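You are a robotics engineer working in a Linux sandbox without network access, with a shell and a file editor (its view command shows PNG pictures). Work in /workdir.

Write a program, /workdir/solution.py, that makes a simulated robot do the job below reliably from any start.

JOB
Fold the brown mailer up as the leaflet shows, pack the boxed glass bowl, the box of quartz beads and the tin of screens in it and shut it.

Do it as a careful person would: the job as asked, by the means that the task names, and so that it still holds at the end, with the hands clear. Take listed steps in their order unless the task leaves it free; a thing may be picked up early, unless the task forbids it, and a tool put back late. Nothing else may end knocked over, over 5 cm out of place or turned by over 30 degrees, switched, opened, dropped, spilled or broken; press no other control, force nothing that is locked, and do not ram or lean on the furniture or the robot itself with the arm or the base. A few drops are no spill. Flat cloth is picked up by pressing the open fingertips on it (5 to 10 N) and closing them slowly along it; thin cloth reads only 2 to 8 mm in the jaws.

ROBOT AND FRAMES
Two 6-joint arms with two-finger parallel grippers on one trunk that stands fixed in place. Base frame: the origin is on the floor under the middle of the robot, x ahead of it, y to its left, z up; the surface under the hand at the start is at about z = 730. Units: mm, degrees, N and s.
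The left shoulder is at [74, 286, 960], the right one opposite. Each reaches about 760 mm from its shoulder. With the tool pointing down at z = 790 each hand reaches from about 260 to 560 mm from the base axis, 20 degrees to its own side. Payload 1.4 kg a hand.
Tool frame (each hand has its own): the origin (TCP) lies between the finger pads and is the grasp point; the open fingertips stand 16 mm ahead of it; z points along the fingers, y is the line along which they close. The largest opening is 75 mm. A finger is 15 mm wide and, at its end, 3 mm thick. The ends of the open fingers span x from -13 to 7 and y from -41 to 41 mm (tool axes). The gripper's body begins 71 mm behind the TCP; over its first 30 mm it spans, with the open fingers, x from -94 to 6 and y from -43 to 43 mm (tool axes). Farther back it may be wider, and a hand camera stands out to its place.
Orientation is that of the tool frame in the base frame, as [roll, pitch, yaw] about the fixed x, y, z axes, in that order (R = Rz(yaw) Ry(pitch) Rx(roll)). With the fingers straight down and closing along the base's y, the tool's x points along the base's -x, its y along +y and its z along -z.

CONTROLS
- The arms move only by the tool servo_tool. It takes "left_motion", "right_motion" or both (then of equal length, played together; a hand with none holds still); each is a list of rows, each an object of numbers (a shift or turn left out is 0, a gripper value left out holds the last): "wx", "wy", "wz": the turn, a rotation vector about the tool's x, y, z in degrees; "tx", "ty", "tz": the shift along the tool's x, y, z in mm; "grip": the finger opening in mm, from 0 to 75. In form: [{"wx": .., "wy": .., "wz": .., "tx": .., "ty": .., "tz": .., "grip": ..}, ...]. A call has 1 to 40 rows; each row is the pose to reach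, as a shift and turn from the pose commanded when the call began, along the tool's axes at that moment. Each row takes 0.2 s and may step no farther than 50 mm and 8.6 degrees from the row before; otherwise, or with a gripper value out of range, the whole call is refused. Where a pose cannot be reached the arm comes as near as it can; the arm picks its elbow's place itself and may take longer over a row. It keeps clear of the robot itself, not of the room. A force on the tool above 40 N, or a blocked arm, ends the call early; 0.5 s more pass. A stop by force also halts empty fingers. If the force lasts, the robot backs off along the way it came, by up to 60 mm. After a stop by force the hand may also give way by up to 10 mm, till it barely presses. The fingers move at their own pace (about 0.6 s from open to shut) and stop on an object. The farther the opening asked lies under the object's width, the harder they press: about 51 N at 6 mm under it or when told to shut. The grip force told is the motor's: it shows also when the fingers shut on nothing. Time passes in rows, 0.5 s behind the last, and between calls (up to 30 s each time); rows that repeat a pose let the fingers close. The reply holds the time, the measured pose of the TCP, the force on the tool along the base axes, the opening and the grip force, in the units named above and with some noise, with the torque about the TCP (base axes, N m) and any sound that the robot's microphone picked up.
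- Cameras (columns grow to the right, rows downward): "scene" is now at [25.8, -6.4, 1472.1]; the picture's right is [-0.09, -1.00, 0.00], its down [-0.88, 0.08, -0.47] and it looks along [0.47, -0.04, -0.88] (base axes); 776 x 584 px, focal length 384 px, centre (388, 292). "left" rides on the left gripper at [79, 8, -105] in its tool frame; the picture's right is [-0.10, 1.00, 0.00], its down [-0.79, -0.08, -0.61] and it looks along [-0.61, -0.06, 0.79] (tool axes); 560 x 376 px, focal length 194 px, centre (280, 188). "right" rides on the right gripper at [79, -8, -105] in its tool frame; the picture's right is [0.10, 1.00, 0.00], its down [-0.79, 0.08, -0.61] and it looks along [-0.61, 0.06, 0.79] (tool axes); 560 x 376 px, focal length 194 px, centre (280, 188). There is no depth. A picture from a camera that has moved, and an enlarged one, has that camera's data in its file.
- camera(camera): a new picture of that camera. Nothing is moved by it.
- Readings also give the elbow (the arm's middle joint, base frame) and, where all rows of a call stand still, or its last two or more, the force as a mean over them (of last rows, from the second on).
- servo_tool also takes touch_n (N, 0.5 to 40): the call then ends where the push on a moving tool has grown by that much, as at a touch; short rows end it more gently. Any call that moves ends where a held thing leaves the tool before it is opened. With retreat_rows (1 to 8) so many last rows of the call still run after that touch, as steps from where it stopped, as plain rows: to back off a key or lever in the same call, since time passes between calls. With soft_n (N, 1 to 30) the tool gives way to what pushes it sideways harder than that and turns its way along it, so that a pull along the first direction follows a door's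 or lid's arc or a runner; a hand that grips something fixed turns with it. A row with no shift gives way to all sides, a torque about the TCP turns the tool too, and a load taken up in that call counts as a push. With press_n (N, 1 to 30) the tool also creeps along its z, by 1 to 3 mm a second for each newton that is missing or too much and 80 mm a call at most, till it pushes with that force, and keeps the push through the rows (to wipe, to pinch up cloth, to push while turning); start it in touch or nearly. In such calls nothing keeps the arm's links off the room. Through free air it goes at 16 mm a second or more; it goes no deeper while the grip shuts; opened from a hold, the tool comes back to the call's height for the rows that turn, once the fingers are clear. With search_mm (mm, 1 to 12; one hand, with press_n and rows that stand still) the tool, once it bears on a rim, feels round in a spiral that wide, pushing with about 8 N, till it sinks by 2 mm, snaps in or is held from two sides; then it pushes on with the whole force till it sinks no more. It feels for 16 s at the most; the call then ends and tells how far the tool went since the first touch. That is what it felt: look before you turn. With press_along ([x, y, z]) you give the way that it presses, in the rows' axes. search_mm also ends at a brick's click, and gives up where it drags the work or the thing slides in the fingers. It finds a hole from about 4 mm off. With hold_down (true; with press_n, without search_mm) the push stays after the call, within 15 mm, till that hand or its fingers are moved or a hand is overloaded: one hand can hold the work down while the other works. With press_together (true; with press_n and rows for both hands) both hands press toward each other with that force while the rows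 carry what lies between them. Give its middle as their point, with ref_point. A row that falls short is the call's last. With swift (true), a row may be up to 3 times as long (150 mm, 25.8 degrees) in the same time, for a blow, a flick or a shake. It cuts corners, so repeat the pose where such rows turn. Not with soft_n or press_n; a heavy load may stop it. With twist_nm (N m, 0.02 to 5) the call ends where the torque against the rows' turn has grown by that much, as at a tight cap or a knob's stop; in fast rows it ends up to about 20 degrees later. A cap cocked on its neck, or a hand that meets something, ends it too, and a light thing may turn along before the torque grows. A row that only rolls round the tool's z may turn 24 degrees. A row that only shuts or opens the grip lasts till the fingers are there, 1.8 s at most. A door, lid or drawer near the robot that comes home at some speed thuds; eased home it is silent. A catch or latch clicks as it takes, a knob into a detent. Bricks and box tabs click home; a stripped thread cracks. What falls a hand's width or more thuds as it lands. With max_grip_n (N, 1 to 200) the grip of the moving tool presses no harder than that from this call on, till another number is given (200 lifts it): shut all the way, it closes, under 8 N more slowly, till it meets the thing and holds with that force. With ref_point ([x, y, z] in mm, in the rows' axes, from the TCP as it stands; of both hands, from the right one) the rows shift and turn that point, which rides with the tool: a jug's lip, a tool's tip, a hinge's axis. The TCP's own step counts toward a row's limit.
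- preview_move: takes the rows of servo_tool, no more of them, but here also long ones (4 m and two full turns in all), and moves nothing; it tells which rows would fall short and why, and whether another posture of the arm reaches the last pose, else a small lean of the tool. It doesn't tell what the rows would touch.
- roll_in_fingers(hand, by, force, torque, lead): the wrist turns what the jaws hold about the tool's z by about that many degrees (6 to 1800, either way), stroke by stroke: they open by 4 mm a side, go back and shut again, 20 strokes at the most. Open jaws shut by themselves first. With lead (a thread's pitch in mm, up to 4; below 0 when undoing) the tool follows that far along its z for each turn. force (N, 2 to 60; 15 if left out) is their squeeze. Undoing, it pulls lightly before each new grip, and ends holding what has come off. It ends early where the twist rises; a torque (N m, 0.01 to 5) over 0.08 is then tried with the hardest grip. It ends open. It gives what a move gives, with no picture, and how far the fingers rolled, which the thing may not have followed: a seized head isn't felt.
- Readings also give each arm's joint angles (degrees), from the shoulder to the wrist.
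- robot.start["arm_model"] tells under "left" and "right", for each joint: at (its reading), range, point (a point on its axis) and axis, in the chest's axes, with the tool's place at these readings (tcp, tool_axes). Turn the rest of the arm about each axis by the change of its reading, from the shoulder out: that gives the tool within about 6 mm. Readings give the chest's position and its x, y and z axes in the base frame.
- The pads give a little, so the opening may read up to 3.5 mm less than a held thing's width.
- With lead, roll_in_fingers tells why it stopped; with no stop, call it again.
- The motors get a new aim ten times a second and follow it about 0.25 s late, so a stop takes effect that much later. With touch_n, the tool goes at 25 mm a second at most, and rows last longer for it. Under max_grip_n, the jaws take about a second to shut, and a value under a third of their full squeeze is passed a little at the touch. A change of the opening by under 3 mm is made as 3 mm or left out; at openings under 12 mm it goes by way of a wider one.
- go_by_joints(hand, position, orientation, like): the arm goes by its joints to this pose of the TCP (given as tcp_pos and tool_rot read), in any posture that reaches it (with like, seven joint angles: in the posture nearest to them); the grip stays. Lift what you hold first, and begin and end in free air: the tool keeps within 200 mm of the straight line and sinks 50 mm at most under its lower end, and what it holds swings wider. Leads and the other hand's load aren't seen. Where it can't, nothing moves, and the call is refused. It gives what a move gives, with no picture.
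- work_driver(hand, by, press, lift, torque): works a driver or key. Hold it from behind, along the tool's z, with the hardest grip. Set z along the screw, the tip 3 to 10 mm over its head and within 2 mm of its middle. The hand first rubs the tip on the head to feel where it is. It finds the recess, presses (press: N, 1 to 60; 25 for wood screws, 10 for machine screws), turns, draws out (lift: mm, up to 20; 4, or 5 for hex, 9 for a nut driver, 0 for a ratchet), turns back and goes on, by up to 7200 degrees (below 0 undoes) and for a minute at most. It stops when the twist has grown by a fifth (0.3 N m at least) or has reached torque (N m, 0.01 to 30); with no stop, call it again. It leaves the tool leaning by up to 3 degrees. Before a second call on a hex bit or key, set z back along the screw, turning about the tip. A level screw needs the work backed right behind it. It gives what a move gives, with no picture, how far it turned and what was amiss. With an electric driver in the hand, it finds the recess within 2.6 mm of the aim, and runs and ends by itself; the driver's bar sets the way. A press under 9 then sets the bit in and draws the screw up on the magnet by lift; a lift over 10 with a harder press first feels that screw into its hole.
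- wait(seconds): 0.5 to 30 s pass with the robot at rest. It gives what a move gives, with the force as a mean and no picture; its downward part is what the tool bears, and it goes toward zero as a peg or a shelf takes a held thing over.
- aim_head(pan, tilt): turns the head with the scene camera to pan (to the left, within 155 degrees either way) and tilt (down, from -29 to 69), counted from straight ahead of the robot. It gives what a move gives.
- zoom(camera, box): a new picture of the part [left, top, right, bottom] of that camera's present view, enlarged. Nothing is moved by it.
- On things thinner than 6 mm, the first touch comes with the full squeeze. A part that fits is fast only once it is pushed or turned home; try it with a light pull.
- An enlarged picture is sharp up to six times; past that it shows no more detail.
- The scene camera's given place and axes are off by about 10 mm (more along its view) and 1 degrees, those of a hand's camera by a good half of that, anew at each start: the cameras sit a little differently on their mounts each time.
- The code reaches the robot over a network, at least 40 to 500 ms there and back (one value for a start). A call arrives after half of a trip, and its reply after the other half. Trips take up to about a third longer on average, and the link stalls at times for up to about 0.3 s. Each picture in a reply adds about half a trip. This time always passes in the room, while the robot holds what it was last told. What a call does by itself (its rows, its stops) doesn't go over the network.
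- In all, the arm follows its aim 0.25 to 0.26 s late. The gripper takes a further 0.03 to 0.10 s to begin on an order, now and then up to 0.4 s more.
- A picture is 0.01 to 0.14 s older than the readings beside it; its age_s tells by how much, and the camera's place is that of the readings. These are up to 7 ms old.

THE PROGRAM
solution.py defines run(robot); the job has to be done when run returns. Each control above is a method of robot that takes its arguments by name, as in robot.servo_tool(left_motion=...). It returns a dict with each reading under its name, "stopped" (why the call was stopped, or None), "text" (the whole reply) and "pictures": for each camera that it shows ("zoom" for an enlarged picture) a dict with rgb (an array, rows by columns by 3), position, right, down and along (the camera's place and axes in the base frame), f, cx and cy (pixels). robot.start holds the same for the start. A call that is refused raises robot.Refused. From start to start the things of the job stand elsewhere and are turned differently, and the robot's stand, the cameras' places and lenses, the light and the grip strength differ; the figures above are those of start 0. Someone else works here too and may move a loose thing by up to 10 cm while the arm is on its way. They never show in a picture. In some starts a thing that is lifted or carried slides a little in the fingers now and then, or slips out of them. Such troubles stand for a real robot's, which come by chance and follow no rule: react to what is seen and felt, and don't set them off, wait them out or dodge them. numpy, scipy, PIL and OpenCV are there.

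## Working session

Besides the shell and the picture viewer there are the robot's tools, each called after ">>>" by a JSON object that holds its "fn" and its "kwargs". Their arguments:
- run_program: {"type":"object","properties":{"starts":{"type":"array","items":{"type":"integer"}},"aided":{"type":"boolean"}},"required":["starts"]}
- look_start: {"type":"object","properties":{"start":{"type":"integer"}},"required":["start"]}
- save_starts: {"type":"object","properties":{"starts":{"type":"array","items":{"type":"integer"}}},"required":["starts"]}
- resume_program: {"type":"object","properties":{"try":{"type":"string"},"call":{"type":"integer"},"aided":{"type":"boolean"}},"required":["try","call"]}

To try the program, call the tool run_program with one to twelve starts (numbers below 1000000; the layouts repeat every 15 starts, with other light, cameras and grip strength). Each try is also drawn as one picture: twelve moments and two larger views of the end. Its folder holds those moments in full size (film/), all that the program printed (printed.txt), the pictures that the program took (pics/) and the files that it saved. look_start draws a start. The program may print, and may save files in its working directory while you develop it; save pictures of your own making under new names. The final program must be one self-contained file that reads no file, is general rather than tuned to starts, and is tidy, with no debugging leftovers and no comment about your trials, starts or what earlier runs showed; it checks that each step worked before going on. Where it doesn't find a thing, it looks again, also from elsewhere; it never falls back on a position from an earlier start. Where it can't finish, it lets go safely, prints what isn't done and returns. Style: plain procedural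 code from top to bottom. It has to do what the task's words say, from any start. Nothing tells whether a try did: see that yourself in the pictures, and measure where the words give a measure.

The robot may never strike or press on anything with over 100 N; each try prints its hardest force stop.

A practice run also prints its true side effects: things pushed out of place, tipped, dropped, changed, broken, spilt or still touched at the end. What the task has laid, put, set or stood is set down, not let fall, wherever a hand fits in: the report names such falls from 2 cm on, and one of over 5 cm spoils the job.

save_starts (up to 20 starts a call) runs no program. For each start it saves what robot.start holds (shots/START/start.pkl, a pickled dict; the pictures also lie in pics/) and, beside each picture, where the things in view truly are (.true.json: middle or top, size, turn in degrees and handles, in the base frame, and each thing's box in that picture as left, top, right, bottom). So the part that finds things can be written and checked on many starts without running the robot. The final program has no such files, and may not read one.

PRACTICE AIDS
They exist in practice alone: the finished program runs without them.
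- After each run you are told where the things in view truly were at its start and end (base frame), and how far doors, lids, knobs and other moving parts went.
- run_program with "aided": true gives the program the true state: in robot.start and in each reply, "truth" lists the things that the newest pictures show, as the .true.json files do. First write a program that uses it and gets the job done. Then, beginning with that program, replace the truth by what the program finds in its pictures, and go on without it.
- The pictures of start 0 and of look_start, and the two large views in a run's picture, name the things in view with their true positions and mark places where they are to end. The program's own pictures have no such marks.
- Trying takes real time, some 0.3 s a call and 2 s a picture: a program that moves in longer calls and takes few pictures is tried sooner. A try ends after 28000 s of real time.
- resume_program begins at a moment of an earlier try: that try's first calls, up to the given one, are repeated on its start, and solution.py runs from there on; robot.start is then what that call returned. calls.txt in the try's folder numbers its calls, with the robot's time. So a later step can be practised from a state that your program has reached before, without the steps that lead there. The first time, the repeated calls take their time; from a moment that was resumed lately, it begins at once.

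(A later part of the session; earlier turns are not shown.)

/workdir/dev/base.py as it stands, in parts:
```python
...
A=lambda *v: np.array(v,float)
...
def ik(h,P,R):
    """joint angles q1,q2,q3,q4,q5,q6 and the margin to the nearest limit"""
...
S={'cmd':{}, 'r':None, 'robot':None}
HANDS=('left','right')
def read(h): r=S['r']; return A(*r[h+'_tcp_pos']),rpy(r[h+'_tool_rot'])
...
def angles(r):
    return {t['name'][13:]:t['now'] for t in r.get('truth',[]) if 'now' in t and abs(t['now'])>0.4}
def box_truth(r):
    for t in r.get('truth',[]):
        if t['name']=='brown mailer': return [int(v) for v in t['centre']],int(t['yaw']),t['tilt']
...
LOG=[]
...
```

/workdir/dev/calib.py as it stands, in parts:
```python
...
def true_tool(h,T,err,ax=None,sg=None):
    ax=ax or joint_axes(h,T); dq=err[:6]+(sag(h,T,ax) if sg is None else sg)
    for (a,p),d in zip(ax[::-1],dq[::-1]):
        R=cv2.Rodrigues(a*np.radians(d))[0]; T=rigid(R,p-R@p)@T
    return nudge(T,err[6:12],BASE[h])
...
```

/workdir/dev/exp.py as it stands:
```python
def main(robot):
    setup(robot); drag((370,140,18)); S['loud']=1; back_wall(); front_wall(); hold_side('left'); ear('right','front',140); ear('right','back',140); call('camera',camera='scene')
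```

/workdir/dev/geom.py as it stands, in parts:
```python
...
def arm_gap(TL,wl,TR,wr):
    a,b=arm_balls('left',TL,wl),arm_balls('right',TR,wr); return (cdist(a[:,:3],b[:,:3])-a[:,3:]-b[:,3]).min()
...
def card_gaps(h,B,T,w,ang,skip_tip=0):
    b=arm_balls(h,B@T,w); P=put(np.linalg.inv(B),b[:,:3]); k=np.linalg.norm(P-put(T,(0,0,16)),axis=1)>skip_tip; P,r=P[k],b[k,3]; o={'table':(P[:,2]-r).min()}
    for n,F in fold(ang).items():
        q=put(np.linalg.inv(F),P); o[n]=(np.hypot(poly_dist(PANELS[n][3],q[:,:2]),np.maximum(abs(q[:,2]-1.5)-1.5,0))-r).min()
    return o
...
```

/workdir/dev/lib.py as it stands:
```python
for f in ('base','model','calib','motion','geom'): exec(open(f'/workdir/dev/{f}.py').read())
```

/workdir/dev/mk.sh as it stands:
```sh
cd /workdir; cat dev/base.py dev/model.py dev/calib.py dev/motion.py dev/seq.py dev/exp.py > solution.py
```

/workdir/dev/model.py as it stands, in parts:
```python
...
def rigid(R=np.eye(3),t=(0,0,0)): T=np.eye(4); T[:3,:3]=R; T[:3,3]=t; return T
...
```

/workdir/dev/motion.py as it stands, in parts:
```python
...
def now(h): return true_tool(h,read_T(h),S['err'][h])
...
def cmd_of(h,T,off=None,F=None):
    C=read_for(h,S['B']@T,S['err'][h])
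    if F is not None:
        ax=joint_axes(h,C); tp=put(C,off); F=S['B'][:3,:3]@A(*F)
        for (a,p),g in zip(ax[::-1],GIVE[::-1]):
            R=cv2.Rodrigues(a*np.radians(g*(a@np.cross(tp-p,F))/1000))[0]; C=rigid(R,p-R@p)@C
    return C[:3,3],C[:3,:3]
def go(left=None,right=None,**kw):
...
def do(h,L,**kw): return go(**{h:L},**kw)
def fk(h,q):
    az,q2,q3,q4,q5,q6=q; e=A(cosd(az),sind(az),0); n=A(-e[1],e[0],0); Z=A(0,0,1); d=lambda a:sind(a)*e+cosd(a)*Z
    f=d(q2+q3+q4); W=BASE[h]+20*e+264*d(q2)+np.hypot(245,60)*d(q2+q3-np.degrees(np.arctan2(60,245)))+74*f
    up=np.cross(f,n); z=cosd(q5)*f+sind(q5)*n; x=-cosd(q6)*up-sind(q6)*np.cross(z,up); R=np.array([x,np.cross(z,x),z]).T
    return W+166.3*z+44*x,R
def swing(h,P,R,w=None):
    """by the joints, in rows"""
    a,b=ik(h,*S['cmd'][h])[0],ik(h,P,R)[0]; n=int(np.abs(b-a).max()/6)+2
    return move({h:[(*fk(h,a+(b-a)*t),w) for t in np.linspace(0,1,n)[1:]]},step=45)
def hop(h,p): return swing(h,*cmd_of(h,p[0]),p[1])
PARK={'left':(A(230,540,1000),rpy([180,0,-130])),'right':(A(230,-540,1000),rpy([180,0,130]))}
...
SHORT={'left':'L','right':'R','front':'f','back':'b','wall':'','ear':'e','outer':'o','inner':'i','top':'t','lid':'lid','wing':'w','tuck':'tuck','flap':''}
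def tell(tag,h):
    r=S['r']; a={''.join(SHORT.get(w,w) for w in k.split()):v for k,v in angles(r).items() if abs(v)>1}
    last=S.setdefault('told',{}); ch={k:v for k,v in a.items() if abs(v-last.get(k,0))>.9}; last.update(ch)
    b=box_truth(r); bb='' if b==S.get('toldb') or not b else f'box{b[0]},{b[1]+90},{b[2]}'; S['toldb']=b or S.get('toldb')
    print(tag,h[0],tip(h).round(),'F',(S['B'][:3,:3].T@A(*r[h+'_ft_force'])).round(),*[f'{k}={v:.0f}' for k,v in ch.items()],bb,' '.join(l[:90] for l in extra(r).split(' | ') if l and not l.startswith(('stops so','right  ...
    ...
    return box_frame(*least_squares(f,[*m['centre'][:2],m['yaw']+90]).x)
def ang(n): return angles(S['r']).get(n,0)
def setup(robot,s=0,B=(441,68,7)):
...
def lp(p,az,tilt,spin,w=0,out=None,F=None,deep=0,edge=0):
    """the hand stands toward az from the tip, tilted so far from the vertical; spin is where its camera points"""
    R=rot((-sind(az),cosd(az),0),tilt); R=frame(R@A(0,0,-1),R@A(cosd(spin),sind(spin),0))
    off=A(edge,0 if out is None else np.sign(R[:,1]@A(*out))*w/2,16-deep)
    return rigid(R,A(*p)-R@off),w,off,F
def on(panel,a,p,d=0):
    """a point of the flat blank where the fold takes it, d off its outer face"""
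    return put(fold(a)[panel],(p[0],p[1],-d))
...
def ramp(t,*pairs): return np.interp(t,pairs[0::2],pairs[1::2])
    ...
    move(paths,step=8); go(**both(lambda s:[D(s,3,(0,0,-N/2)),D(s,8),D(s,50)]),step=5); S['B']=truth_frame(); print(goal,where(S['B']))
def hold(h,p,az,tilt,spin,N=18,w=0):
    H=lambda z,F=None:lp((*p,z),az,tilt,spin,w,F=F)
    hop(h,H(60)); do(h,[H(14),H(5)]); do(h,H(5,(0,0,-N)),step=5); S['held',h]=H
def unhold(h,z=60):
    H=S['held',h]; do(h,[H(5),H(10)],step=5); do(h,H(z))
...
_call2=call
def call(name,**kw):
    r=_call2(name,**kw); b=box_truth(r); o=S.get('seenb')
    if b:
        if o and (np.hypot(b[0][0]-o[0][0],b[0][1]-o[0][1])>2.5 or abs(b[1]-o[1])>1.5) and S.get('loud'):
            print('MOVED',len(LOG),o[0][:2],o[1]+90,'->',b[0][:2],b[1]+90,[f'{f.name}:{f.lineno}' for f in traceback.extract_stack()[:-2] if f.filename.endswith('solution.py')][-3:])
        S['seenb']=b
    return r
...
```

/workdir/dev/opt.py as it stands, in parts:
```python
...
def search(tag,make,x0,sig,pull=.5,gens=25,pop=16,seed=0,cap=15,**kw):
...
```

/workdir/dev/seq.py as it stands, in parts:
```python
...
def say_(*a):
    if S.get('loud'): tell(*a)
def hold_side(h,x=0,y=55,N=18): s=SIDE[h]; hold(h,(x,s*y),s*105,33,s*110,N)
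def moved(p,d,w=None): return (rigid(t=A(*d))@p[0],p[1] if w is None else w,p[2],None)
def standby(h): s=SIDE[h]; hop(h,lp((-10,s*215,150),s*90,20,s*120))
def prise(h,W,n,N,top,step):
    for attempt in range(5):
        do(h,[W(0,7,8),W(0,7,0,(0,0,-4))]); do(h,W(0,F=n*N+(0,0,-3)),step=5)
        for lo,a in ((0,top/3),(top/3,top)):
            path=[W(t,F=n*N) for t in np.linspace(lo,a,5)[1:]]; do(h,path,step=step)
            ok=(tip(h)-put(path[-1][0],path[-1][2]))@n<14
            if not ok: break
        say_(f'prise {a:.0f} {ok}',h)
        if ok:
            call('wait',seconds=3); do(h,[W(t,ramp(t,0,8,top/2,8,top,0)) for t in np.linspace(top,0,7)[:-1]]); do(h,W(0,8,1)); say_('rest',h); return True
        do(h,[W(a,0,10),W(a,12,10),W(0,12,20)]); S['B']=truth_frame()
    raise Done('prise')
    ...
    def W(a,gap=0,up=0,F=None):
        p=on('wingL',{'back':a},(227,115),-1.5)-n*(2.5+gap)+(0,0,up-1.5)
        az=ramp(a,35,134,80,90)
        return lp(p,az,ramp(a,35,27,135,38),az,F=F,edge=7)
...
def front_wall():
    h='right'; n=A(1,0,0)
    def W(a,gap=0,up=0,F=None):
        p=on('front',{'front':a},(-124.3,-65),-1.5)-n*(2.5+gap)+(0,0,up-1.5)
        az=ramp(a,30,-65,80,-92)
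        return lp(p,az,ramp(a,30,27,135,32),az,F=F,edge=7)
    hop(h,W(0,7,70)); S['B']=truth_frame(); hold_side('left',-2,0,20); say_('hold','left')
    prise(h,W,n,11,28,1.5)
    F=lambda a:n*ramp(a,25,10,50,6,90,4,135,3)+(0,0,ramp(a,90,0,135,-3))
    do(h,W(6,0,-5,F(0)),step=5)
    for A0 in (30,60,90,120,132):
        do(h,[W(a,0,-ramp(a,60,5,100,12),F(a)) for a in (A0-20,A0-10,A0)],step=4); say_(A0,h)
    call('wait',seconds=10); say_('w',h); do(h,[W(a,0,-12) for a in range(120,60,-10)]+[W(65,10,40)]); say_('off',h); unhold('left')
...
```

```bash
cd /workdir; python3 - <<'EOF'
s=open('dev/motion.py').read()
a=s.index('def hold(h'); b=s.index('def unhold')
s=s[:a]+'''def lowest(p,az,tilt,spin,w=0,F=None):
    """like lp, with the fingertips' lowest corner at p"""
    R=lp(p,az,tilt,spin)[0][:3,:3]; off=A(-np.sign(R[2,0])*5*min(1,abs(R[2,0])*10)+.5,-np.sign(R[2,1])*(w/2+2)*min(1,abs(R[2,1])*10),16)
    return rigid(R,A(*p)-R@off),w,off,F
def hold(h,p,az,tilt,spin,N=14,w=0):
    H=lambda z,F=None:lowest((*p,z),az,tilt,spin,w,F)
    hop(h,H(70)); do(h,[H(12),H(3)]); do(h,H(3,(0,0,-N)),step=5); S['held',h]=H; clear(h,[H(3)[0]],'hold')
'''+s[b:]
s=s.replace("def hop(h,p): return swing(h,*cmd_of(h,p[0]),p[1])",'''def clear(h,Ts,tag,w=0):
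    S.setdefault('ang',{}).update(true_angles()); o={}
    for i,T in enumerate(Ts):
        g=card_gaps(h,S['B'],T,w,S['ang'],22); g['arm']=arm_gap(*[v for k in HANDS for v in ((S['B']@T if k==h else now(k)),S['r'][k+'_width'])])-8
        for k,v in g.items():
            if v<4 and v<o.get(k,(9,))[0]: o[k]=(v,i)
    if o: print('NEAR',tag,h,len(LOG),[f.name for f in traceback.extract_stack() if f.filename.endswith('solution.py')][2:-1],*[f'{k}={v:.0f}@{i}/{len(Ts)}' for k,(v,i) in o.items()])
NAMES={'front wall':'front','back wall':'back','lid':'lid','tuck flap':'tuck'}
for _h,_n in (('left','L'),('right','R')): NAMES.update({f'{_h} {k}':v+_n for k,v in (('front ear','fear'),('back ear','bear'),('outer wall','outer'),('wall top','top'),('inner wall','inner'),('lid wing','wing'))})
def true_angles(): return {NAMES[t['name'][13:]]:t['now'] for t in S['r'].get('truth',[]) if 'now' in t and t['name'][13:] in NAMES}
def hop(h,p):
    P,R=cmd_of(h,p[0]); a,b=ik(h,*S['cmd'][h])[0],ik(h,P,R)[0]
    clear(h,[np.linalg.inv(S['B'])@true_tool(h,rigid(*fk(h,a+(b-a)*t)[::-1]),S['err'][h]) for t in np.linspace(0,1,12)[1:]],'hop',p[1])
    return swing(h,P,R,p[1])''')
s=s.replace("    r=_call2(name,**kw); b=box_truth(r)","    r=_call2(name,**kw); S.setdefault('ang',{}).update(true_angles()); b=box_truth(r)")
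a=s.index('def tell('); b=s.index("    b=box_truth(r); bb=")
s=s[:a]+'''def tell(tag,h):
    r=S['r']; last=S.setdefault('told',{}); ch={k:v for k,v in S['ang'].items() if abs(v-last.get(k,0))>1.4}; last.update(ch)
'''+s[b:]
s=s.replace("def ang(n): return angles(S['r']).get(n,0)","def ang(n): return S['ang'].get(NAMES.get(n,n),0)")
open('dev/motion.py','w').write(s)
s=open('dev/seq.py').read()
s=s.replace("def hold_side(h,x=0,y=55,N=18)","def hold_side(h,x=0,y=55,N=12)").replace("hold_side('left',-2,0,20)","hold('left',(-4,-10),112,28,140,15)").replace("prise(h,W,n,11,28,1.5)","prise(h,W,n,9,28,1.5)").replace("ramp(a,25,10,50,6","ramp(a,25,9,50,6")
open('dev/seq.py','w').write(s)
EOF
echo 'cd /workdir; cat dev/base.py dev/model.py dev/calib.py dev/geom.py dev/motion.py dev/seq.py dev/exp.py > solution.py' > dev/mk.sh; sh dev/mk.sh
```

```text
(no output)
```

>>> {"fn": "run_program", "kwargs": {"starts": [0], "aided": true}}

```text
start 0: the program ran to its end; ended at 167 s after 53 calls; force stops 0; side effects: spares mailer is still touched; picture: runs/045_start0/film.png
truly, at the start (base frame, mm): brown mailer middle [441.0, 68.0, 731.0], turned -83.0 degrees; boxed glass bowl middle [322.0, -175.0, 742.0], turned 13.0 degrees; brown mailer inside top [445.0, 68.0, 733.0], turned -83.0 degrees; box of quartz beads middle [299.0, -296.0, 739.0], turned -43.0 degrees; tin of screens middle [421.0, -313.0, 739.0], turned -63.0 degrees; brown mailer front wall middle [349.0, 57.0, 731.0], turned to 0.0 degrees (shut 90.0, open 0.0); brown mailer right front ear middle [364.0, -65.0, 731.0], turned to -0.0 degrees (shut 90.0, open 0.0); brown mailer left front ear middle [336.0, 178.0, 731.0], turned to -0.0 degrees (shut 90.0, open 0.0);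 brown mailer right inner wall middle [464.0, -130.0, 731.0], turned to 0.0 degrees (shut 90.0, open 0.0); brown mailer right wall top middle [460.0, -96.0, 731.0], turned to 0.0 degrees (shut 90.0, open 0.0); brown mailer right outer wall middle [456.0, -62.0, 731.0], turned to 0.0 degrees (shut 90.0, open 0.0); brown mailer left outer wall middle [426.0, 197.0, 731.0], turned to 0.0 degrees (shut 90.0, open 0.0); brown mailer left wall top middle [422.0, 231.0, 731.0], turned to 0.0 degrees (shut 90.0, open 0.0); mailer leaflet middle [649.0, -285.0, 863.0], turned -90.0 degrees; brown mailer back wall middle [534.0, 78.0, 731.0], turned to -0.0 degrees (shut 90.0, open 0.0); brown mailer left inner wall middle [418.0, 265.0, 731.0], turned to 0.0 degrees (shut 90.0, open 0.0)
truly, at the end (base frame, mm): brown mailer middle [390.0, 147.0, 731.0], turned -64.0 degrees; boxed glass bowl middle [322.0, -175.0, 742.0], turned 13.0 degrees; brown mailer inside top [394.0, 149.0, 733.0], turned -64.0 degrees; box of quartz beads middle [299.0, -296.0, 739.0], turned -43.0 degrees; tin of screens middle [421.0, -313.0, 739.0], turned -63.0 degrees; brown mailer front wall middle [307.0, 106.0, 731.0], turned to 0.0 degrees (shut 90.0, open 0.0); brown mailer right front ear middle [362.0, -3.0, 732.0], turned to 0.0 degrees (shut 90.0, open 0.0); brown mailer back wall middle [456.0, 179.0, 761.0], turned to 69.4 degrees (shut 90.0, open 0.0); brown mailer right outer wall middle [448.0, 30.0, 732.0], turned to 0.0 degrees (shut 90.0, open 0.0); brown mailer left outer wall middle [333.0, 263.0, 732.0], turned to 0.3 degrees (shut 90.0, open 0.0); brown mailer right back ear middle [509.0, 69.0, 760.0], turned to 0.0 degrees (shut 90.0, open 0.0); brown mailer lid middle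 [484.0, 193.0, 847.0], turned to 0.7 degrees (shut 90.0, open 0.0); brown mailer left front ear middle [254.0, 216.0, 732.0], turned to 0.0 degrees (shut 90.0, open 0.0); brown mailer left back ear middle [401.0, 289.0, 760.0], turned to 0.0 degrees (shut 90.0, open 0.0); brown mailer right wall top middle [463.0, -1.0, 732.0], turned to 0.2 degrees (shut 90.0, open 0.0); brown mailer left wall top middle [317.0, 295.0, 732.0], turned to 0.2 degrees (shut 90.0, open 0.0)
truly, parts that move: brown mailer front wall turns from 90 (shut) to 0 (open) degrees: 0 at the start, 0 to 7.2 on the way, 0 at the end; brown mailer right front ear turns from 90 (shut) to 0 (open) degrees: -0 at the start, -0 to -0 on the way, 0 at the end; brown mailer left front ear turns from 90 (shut) to 0 (open) degrees: -0 at the start, -0 to 0.1 on the way, 0 at the end; brown mailer right inner wall turns from 90 (shut) to 0 (open) degrees: 0 at the start, 0 to 0 on the way, -0 at the end; brown mailer right wall top turns from 90 (shut) to 0 (open) degrees: 0 at the start, 0 to 0.2 on the way, 0.2 at the end; brown mailer right outer wall turns from 90 (shut) to 0 (open) degrees: 0 at the start, 0 to 0 on the way, 0 at the end; brown mailer left outer wall turns from 90 (shut) to 0 (open) degrees: 0 at the start, 0 to 0.6 on the way, 0.3 at the end; brown mailer left wall top turns from 90 (shut) to 0 (open) degrees: 0 at the start, 0 to 0.5 on the way, 0.2 at the end
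(370, 140, 18) [373.  135.3  16.4]
prise 33 True l [198. 117.  86.] F [ 9.  3. -1.] back=21 wingL=10 lid=14 box[373, 137, 731],17,0 
rest l [235. 119.   3.] F [-2.  0.  2.] back=5 wingL=-0 lid=-1  
over l [-51. 118. 106.] F [ 4. -0.  0.] back=132 wingL=4 lid=8 box[372, 137, 731],18,0 
off l [136. 190. 174.] F [-6. -1. -2.] back=75 wingL=2 lid=1  
hold l [-4. -9.  0.] F [ 0.  1. 17.]  
prise 28 False r [-76. -58.  35.] F [-0.  0. -1.] back=72 box[376, 139, 731],20,0 
prise 28 False r [-77. -59.  34.] F [-1.  0. -3.] box[380, 141, 731],21,0 
prise 28 False r [-77. -60.  34.] F [-0.  0. -1.] back=71 box[384, 143, 731],23,0 
prise 28 False r [-75. -59.  34.] F [-1.  0. -3.] box[388, 145, 731],25,0 
prise 28 False r [-75. -60.  33.] F [-1. -0. -2.] box[390, 147, 731],26,0 
gave up prise
```

```bash
cd /workdir
sed -i "s/for f in ('base','model','calib','motion','geom')/for f in ('base','model','calib','geom','motion')/" dev/lib.py
cat > /tmp/t.py <<'EOF'
exec(open('/workdir/dev/opt.py').read())
import sys
X=float(sys.argv[1])
def mk(az,t,sp,y,yw,az3,t3):
    F=[]
    for a in (0,28,60,90,132):
        A_={'back':75,'front':a}; k=ramp(a,28,0,90,1)
        F.append((A_,{'left':lowest((X,y,3),az,t,sp),'right':lp(on('front',A_,(-124.3+ramp(a,28,0,60,6,90,12),max(yw,-80)),1 if a else 0)-(2.5*(a==0),0,0),az3,t3*k,-90,edge=7)}))
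    return F
search(f'front {X}',mk,(85,38,120,-15,-60,-90,28),(15,8,40,8,8,10,6),free=('r:front','r:table','r:fearR'),pull=1.5)
EOF
export OMP_NUM_THREADS=1; (python3 /tmp/t.py -8 & python3 /tmp/t.py 0; wait)
```

```text
front -8.0 [81, 43, 73, -4, -66, -99, 33] l:front=-2@4,0 gap=-0@1,1 l:lid=3@0,3 r:reach=5@1,3 l:tuck=6@0,3 l:wingL=8@0,3 r:body=10@0,0 l:bearL=11@0,0 r:table=12@0,0
front 0.0 [87, 42, 79, -1, -76, -88, 32] l:front=2@4,0 gap=5@1,1 l:lid=7@0,3 l:tuck=8@0,3 r:reach=9@1,3 l:wingL=10@0,3 r:body=11@0,0 r:table=12@0,0
```

```bash
cd /workdir; cat > /tmp/t.py <<'EOF'
exec(open('/workdir/dev/opt.py').read())
import sys
X=float(sys.argv[1])
def mk(az,t,sp,y,yw):
    F=[]
    for a in (0,28,60,90,132):
        A_={'back':75,'front':a}; k=ramp(a,28,0,90,1)
        F.append((A_,{'left':lowest((X,y,3),az,t,sp),'right':lp(on('front',A_,(-124.3+ramp(a,28,0,60,6,90,12),max(yw,-80)),1 if a else 0)-(2.5*(a==0),0,0),-95,30,-82,edge=7)}))
    return F
search(f'front {X}',mk,(90,35,100,-15,-55),(15,8,40,8,8),free=('r:front','r:table','r:fearR'),pull=2.5,gens=15)
EOF
export OMP_NUM_THREADS=1; (python3 /tmp/t.py -4 & python3 /tmp/t.py 4; wait)
```

```text
front 4.0 [114, 29, 146, -12, -61] r:body=-2@0,0 gap=3@4,3 l:lid=5@0,0 l:front=7@3,0 l:fearL=10@3,0
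front -4.0 [105, 30, 142, -13, -63] r:body=-2@0,0 l:front=5@4,0 gap=5@4,1 l:fearL=6@3,0 l:lid=6@0,0 l:tuck=7@0,3
```

```bash
cd /workdir; python3 - <<'EOF'
s=open('dev/seq.py').read()
s=s.replace("""        az=ramp(a,30,-65,80,-92)
        return lp(p,az,ramp(a,30,27,135,32),az,F=F,edge=7)""","""        return lp(p,-95,30,-82,F=F,edge=7)""")
s=s.replace("hold('left',(-4,-10),112,28,140,15)","hold('left',(-2,-12),105,31,140,18)").replace("prise(h,W,n,9,28,1.5)","prise(h,W,n,12,28,1.5)").replace("ramp(a,25,9,50,6","ramp(a,25,10,50,6")
s=s.replace("        do(h,[W(0,7,8),W(0,7,0,(0,0,-4))]); do(h,W(0,F=n*N+(0,0,-3)),step=5)","        do(h,[W(0,7,8),W(0,7,0,(0,0,-4))]); go(**{h:W(0,F=n*N+(0,0,-3)),OTHER[h]:brace(OTHER[h],-n*N/2)},step=5)")
s=s.replace("            if not ok: break\n","            say_(a,h)\n            if not ok: break\n")
s=s.replace("call('wait',seconds=3); do(h,[W(t,ramp(t,0,8,top/2,8,top,0)) for t in np.linspace(top,0,7)[:-1]]); do(h,W(0,8,1))","call('wait',seconds=3); do(h,[W(t,ramp(t,0,8,top/2,8,top,0)) for t in np.linspace(top,0,7)[:-1]]); go(**{h:W(0,8,1),OTHER[h]:brace(OTHER[h],0)})")
s=s.replace("def prise(","def brace(h,F): return S['held',h](3,A(0,0,-S['weight',h])+F)\ndef prise(")
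open('dev/seq.py','w').write(s)
s=open('dev/motion.py').read()
s=s.replace("S['held',h]=H;","S['held',h]=H; S['weight',h]=N;")
open('dev/motion.py','w').write(s)
EOF
sh dev/mk.sh
```

```text
(no output)
```

>>> {"fn": "run_program", "kwargs": {"starts": [0], "aided": true}}

```text
start 0: the program ran to its end; ended at 122 s after 36 calls; force stops 1, the hardest at 40 N; side effects: spares mailer is still touched; picture: runs/046_start0/film.png
truly, at the start (base frame, mm): brown mailer middle [441.0, 68.0, 731.0], turned -83.0 degrees; boxed glass bowl middle [322.0, -175.0, 742.0], turned 13.0 degrees; brown mailer inside top [445.0, 68.0, 733.0], turned -83.0 degrees; box of quartz beads middle [299.0, -296.0, 739.0], turned -43.0 degrees; tin of screens middle [421.0, -313.0, 739.0], turned -63.0 degrees; brown mailer front wall middle [349.0, 57.0, 731.0], turned to 0.0 degrees (shut 90.0, open 0.0); brown mailer right front ear middle [364.0, -65.0, 731.0], turned to -0.0 degrees (shut 90.0, open 0.0); brown mailer left front ear middle [336.0, 178.0, 731.0], turned to -0.0 degrees (shut 90.0, open 0.0); brown mailer right inner wall middle [464.0, -130.0, 731.0], turned to 0.0 degrees (shut 90.0, open 0.0); brown mailer right wall top middle [460.0, -96.0, 731.0], turned to 0.0 degrees (shut 90.0, open 0.0); brown mailer right outer wall middle [456.0, -62.0, 731.0], turned to 0.0 degrees (shut 90.0, open 0.0); brown mailer left outer wall middle [426.0, 197.0, 731.0], turned to 0.0 degrees (shut 90.0, open 0.0); brown mailer left wall top middle [422.0, 231.0, 731.0], turned to 0.0 degrees (shut 90.0, open 0.0); mailer leaflet middle [649.0, -285.0, 863.0], turned -90.0 degrees; brown mailer back wall middle [534.0, 78.0, 731.0], turned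 to -0.0 degrees (shut 90.0, open 0.0); brown mailer left inner wall middle [418.0, 265.0, 731.0], turned to 0.0 degrees (shut 90.0, open 0.0)
truly, at the end (base frame, mm): brown mailer middle [374.0, 134.0, 731.0], turned -71.0 degrees; boxed glass bowl middle [322.0, -175.0, 742.0], turned 13.0 degrees; brown mailer inside top [378.0, 135.0, 733.0], turned -71.0 degrees; box of quartz beads middle [299.0, -296.0, 739.0], turned -43.0 degrees; tin of screens middle [421.0, -313.0, 739.0], turned -63.0 degrees; brown mailer right front ear middle [327.0, -12.0, 732.0], turned to 0.0 degrees (shut 90.0, open 0.0); brown mailer back wall middle [442.0, 157.0, 762.0], turned to 72.7 degrees (shut 90.0, open 0.0); brown mailer front wall middle [287.0, 104.0, 732.0], turned to 0.5 degrees (shut 90.0, open 0.0); brown mailer right outer wall middle [417.0, 11.0, 732.0], turned to 0.0 degrees (shut 90.0, open 0.0); brown mailer right back ear middle [481.0, 41.0, 760.0], turned to 0.0 degrees (shut 90.0, open 0.0); brown mailer left outer wall middle [332.0, 257.0, 732.0], turned to 0.3 degrees (shut 90.0, open 0.0); brown mailer lid middle [466.0, 165.0, 849.0], turned to 0.9 degrees (shut 90.0, open 0.0); brown mailer left back ear middle [401.0, 273.0, 760.0], turned to 0.0 degrees (shut 90.0, open 0.0); brown mailer right wall top middle [428.0, -22.0, 732.0], turned to 0.2 degrees (shut 90.0, open 0.0); brown mailer left front ear middle [248.0, 220.0, 732.0], turned to 0.0 degrees (shut 90.0, open 0.0); brown mailer left wall top middle [321.0, 290.0, 732.0], turned to 0.4 degrees (shut 90.0, open 0.0)
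truly, parts that move: brown mailer front wall turns from 90 (shut) to 0 (open) degrees: 0 at the start, 0 to 8 on the way, 0.5 at the end; brown mailer right front ear turns from 90 (shut) to 0 (open) degrees: -0 at the start, -0 to -0 on the way, 0 at the end; brown mailer left front ear turns from 90 (shut) to 0 (open) degrees: -0 at the start, -0 to 0.1 on the way, 0 at the end; brown mailer right inner wall turns from 90 (shut) to 0 (open) degrees: 0 at the start, 0 to 0 on the way, -0 at the end; brown mailer right wall top turns from 90 (shut) to 0 (open) degrees: 0 at the start, 0 to 0.2 on the way, 0.2 at the end; brown mailer right outer wall turns from 90 (shut) to 0 (open) degrees: 0 at the start, 0 to 0 on the way, 0 at the end; brown mailer left outer wall turns from 90 (shut) to 0 (open) degrees: 0 at the start, 0 to 0.4 on the way, 0.3 at the end; brown mailer left wall top turns from 90 (shut) to 0 (open) degrees: 0 at the start, 0 to 0.5 on the way, 0.4 at the end
(370, 140, 18) [373.  134.9  16.7]
11.0 l [223. 116.  27.] F [ 5.  2. -3.] back=6 wingL=4 lid=5 box[374, 136, 731],17,0 
33 l [198. 117.  87.] F [10.  3. -1.] back=22 wingL=11 lid=14  
prise 33 True l [198. 117.  87.] F [10.  3. -1.]  
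rest l [234. 120.   2.] F [-1. -0.  2.] back=5 wingL=-0 lid=-2  
over l [-51. 116. 107.] F [4. 0. 0.] back=132 wingL=3 lid=8 box[372, 136, 731],18,0 
off l [135. 190. 173.] F [-6. -1. -1.] back=75 wingL=2 lid=1  
hold l [ -3. -10.  -0.] F [-1.  1. 18.] box[371, 135, 731],18,0 
9.333333333333334 r [-117.  -72.   11.] F [-7.  1. -3.] front=8 box[372, 135, 731],18,0 
28 r [-63. -60.  49.] F [ 1.  2. -3.] front=0 box[373, 135, 731],19,0 
prise 28 False r [-63. -60.  49.] F [ 1.  2. -3.]  
STOP stopped in row 12 (left hand): the force on the tool passed its limit at 40 N (t
gave up stop
```

```bash
cd /workdir; cat > dev/lg.py <<'EOF'
import sys,pickle,glob
exec(open('/workdir/dev/lib.py').read())
d=sorted(glob.glob('/workdir/runs/*'))[-1] if len(sys.argv)<4 else glob.glob(f'/workdir/runs/{sys.argv[3]}*')[0]
L=pickle.load(open(d+'/log.pkl','rb'))
for i in range(int(sys.argv[1])-1,min(int(sys.argv[2]),len(L))):
    n,kw,r,cmd=L[i]; print(i+1,n[:5],[len(v) for k,v in kw.items() if k.endswith('motion')],*[f"{h[0]} {A(*r[h+'_tcp_pos'])} F{A(*r[h+'_ft_force']).round()} M{A(*r[h+'_torque'])}" for h in HANDS if h+'_tcp_pos' in r])
EOF
python3 dev/lg.py 28 36
```

```text
28 servo [7] l [369.7 130.  744.4] F[-1.  1. 18.] M[-0.1 -0.1 -0.1] r [257.4  36.3 820.6] F[ 0. -1. -1.] M[ 0.  -0.1 -0. ]
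29 servo [4] l [369.9 130.4 744.4] F[-1. -0. 19.] M[ 0.  -0.1 -0. ] r [254.5  28.8 749.1] F[-3. -4. 12.] M[-0.  -0.1 -0.1]
30 servo [14, 14] l [364.7 130.  742.5] F[ 2.  2. 20.] M[ 0.  -0.3  0. ] r [272.1  32.7 751.7] F[-11.  -6.   0.] M[0.1 0.1 0. ]
31 servo [12] l [364.8 129.8 742.5] F[ 5.  3. 19.] M[-0.1 -0.2 -0. ] r [273.9  32.9 761.1] F[-6. -1. -3.] M[-0.   0.2  0. ]
32 servo [16] l [365.1 129.9 742.6] F[ 5.  3. 20.] M[-0.  -0.2  0. ] r [318.8  58.9 798.6] F[ 1.  2. -3.] M[0.1 0.  0. ]
33 servo [4] l [365.1 129.9 742.6] F[ 4.  3. 21.] M[-0.1 -0.2  0. ] r [252.6  33.2 772.5] F[2. 1. 2.] M[-0.1  0.1  0.1]
34 servo [2] l [365.1 129.9 742.6] F[ 4.  3. 20.] M[-0.  -0.2  0. ] r [256.   28.  749.2] F[-3. -5. 10.] M[-0. -0.  0.]
35 servo [14, 14] l [365.4 130.2 742.6] F[ 3.  2. 19.] M[-0.  -0.2 -0. ] r [273.9  31.8 751.6] F[-8. -3.  6.] M[-0.1  0.3  0. ]
36 servo [12] l [370.5 124.9 746.8] F[-1. -0.  4.] M[-0.1 -0.   0. ] r [274.2  31.6 759. ] F[1. 1. 1.] M[-0.   0.1  0. ]
```

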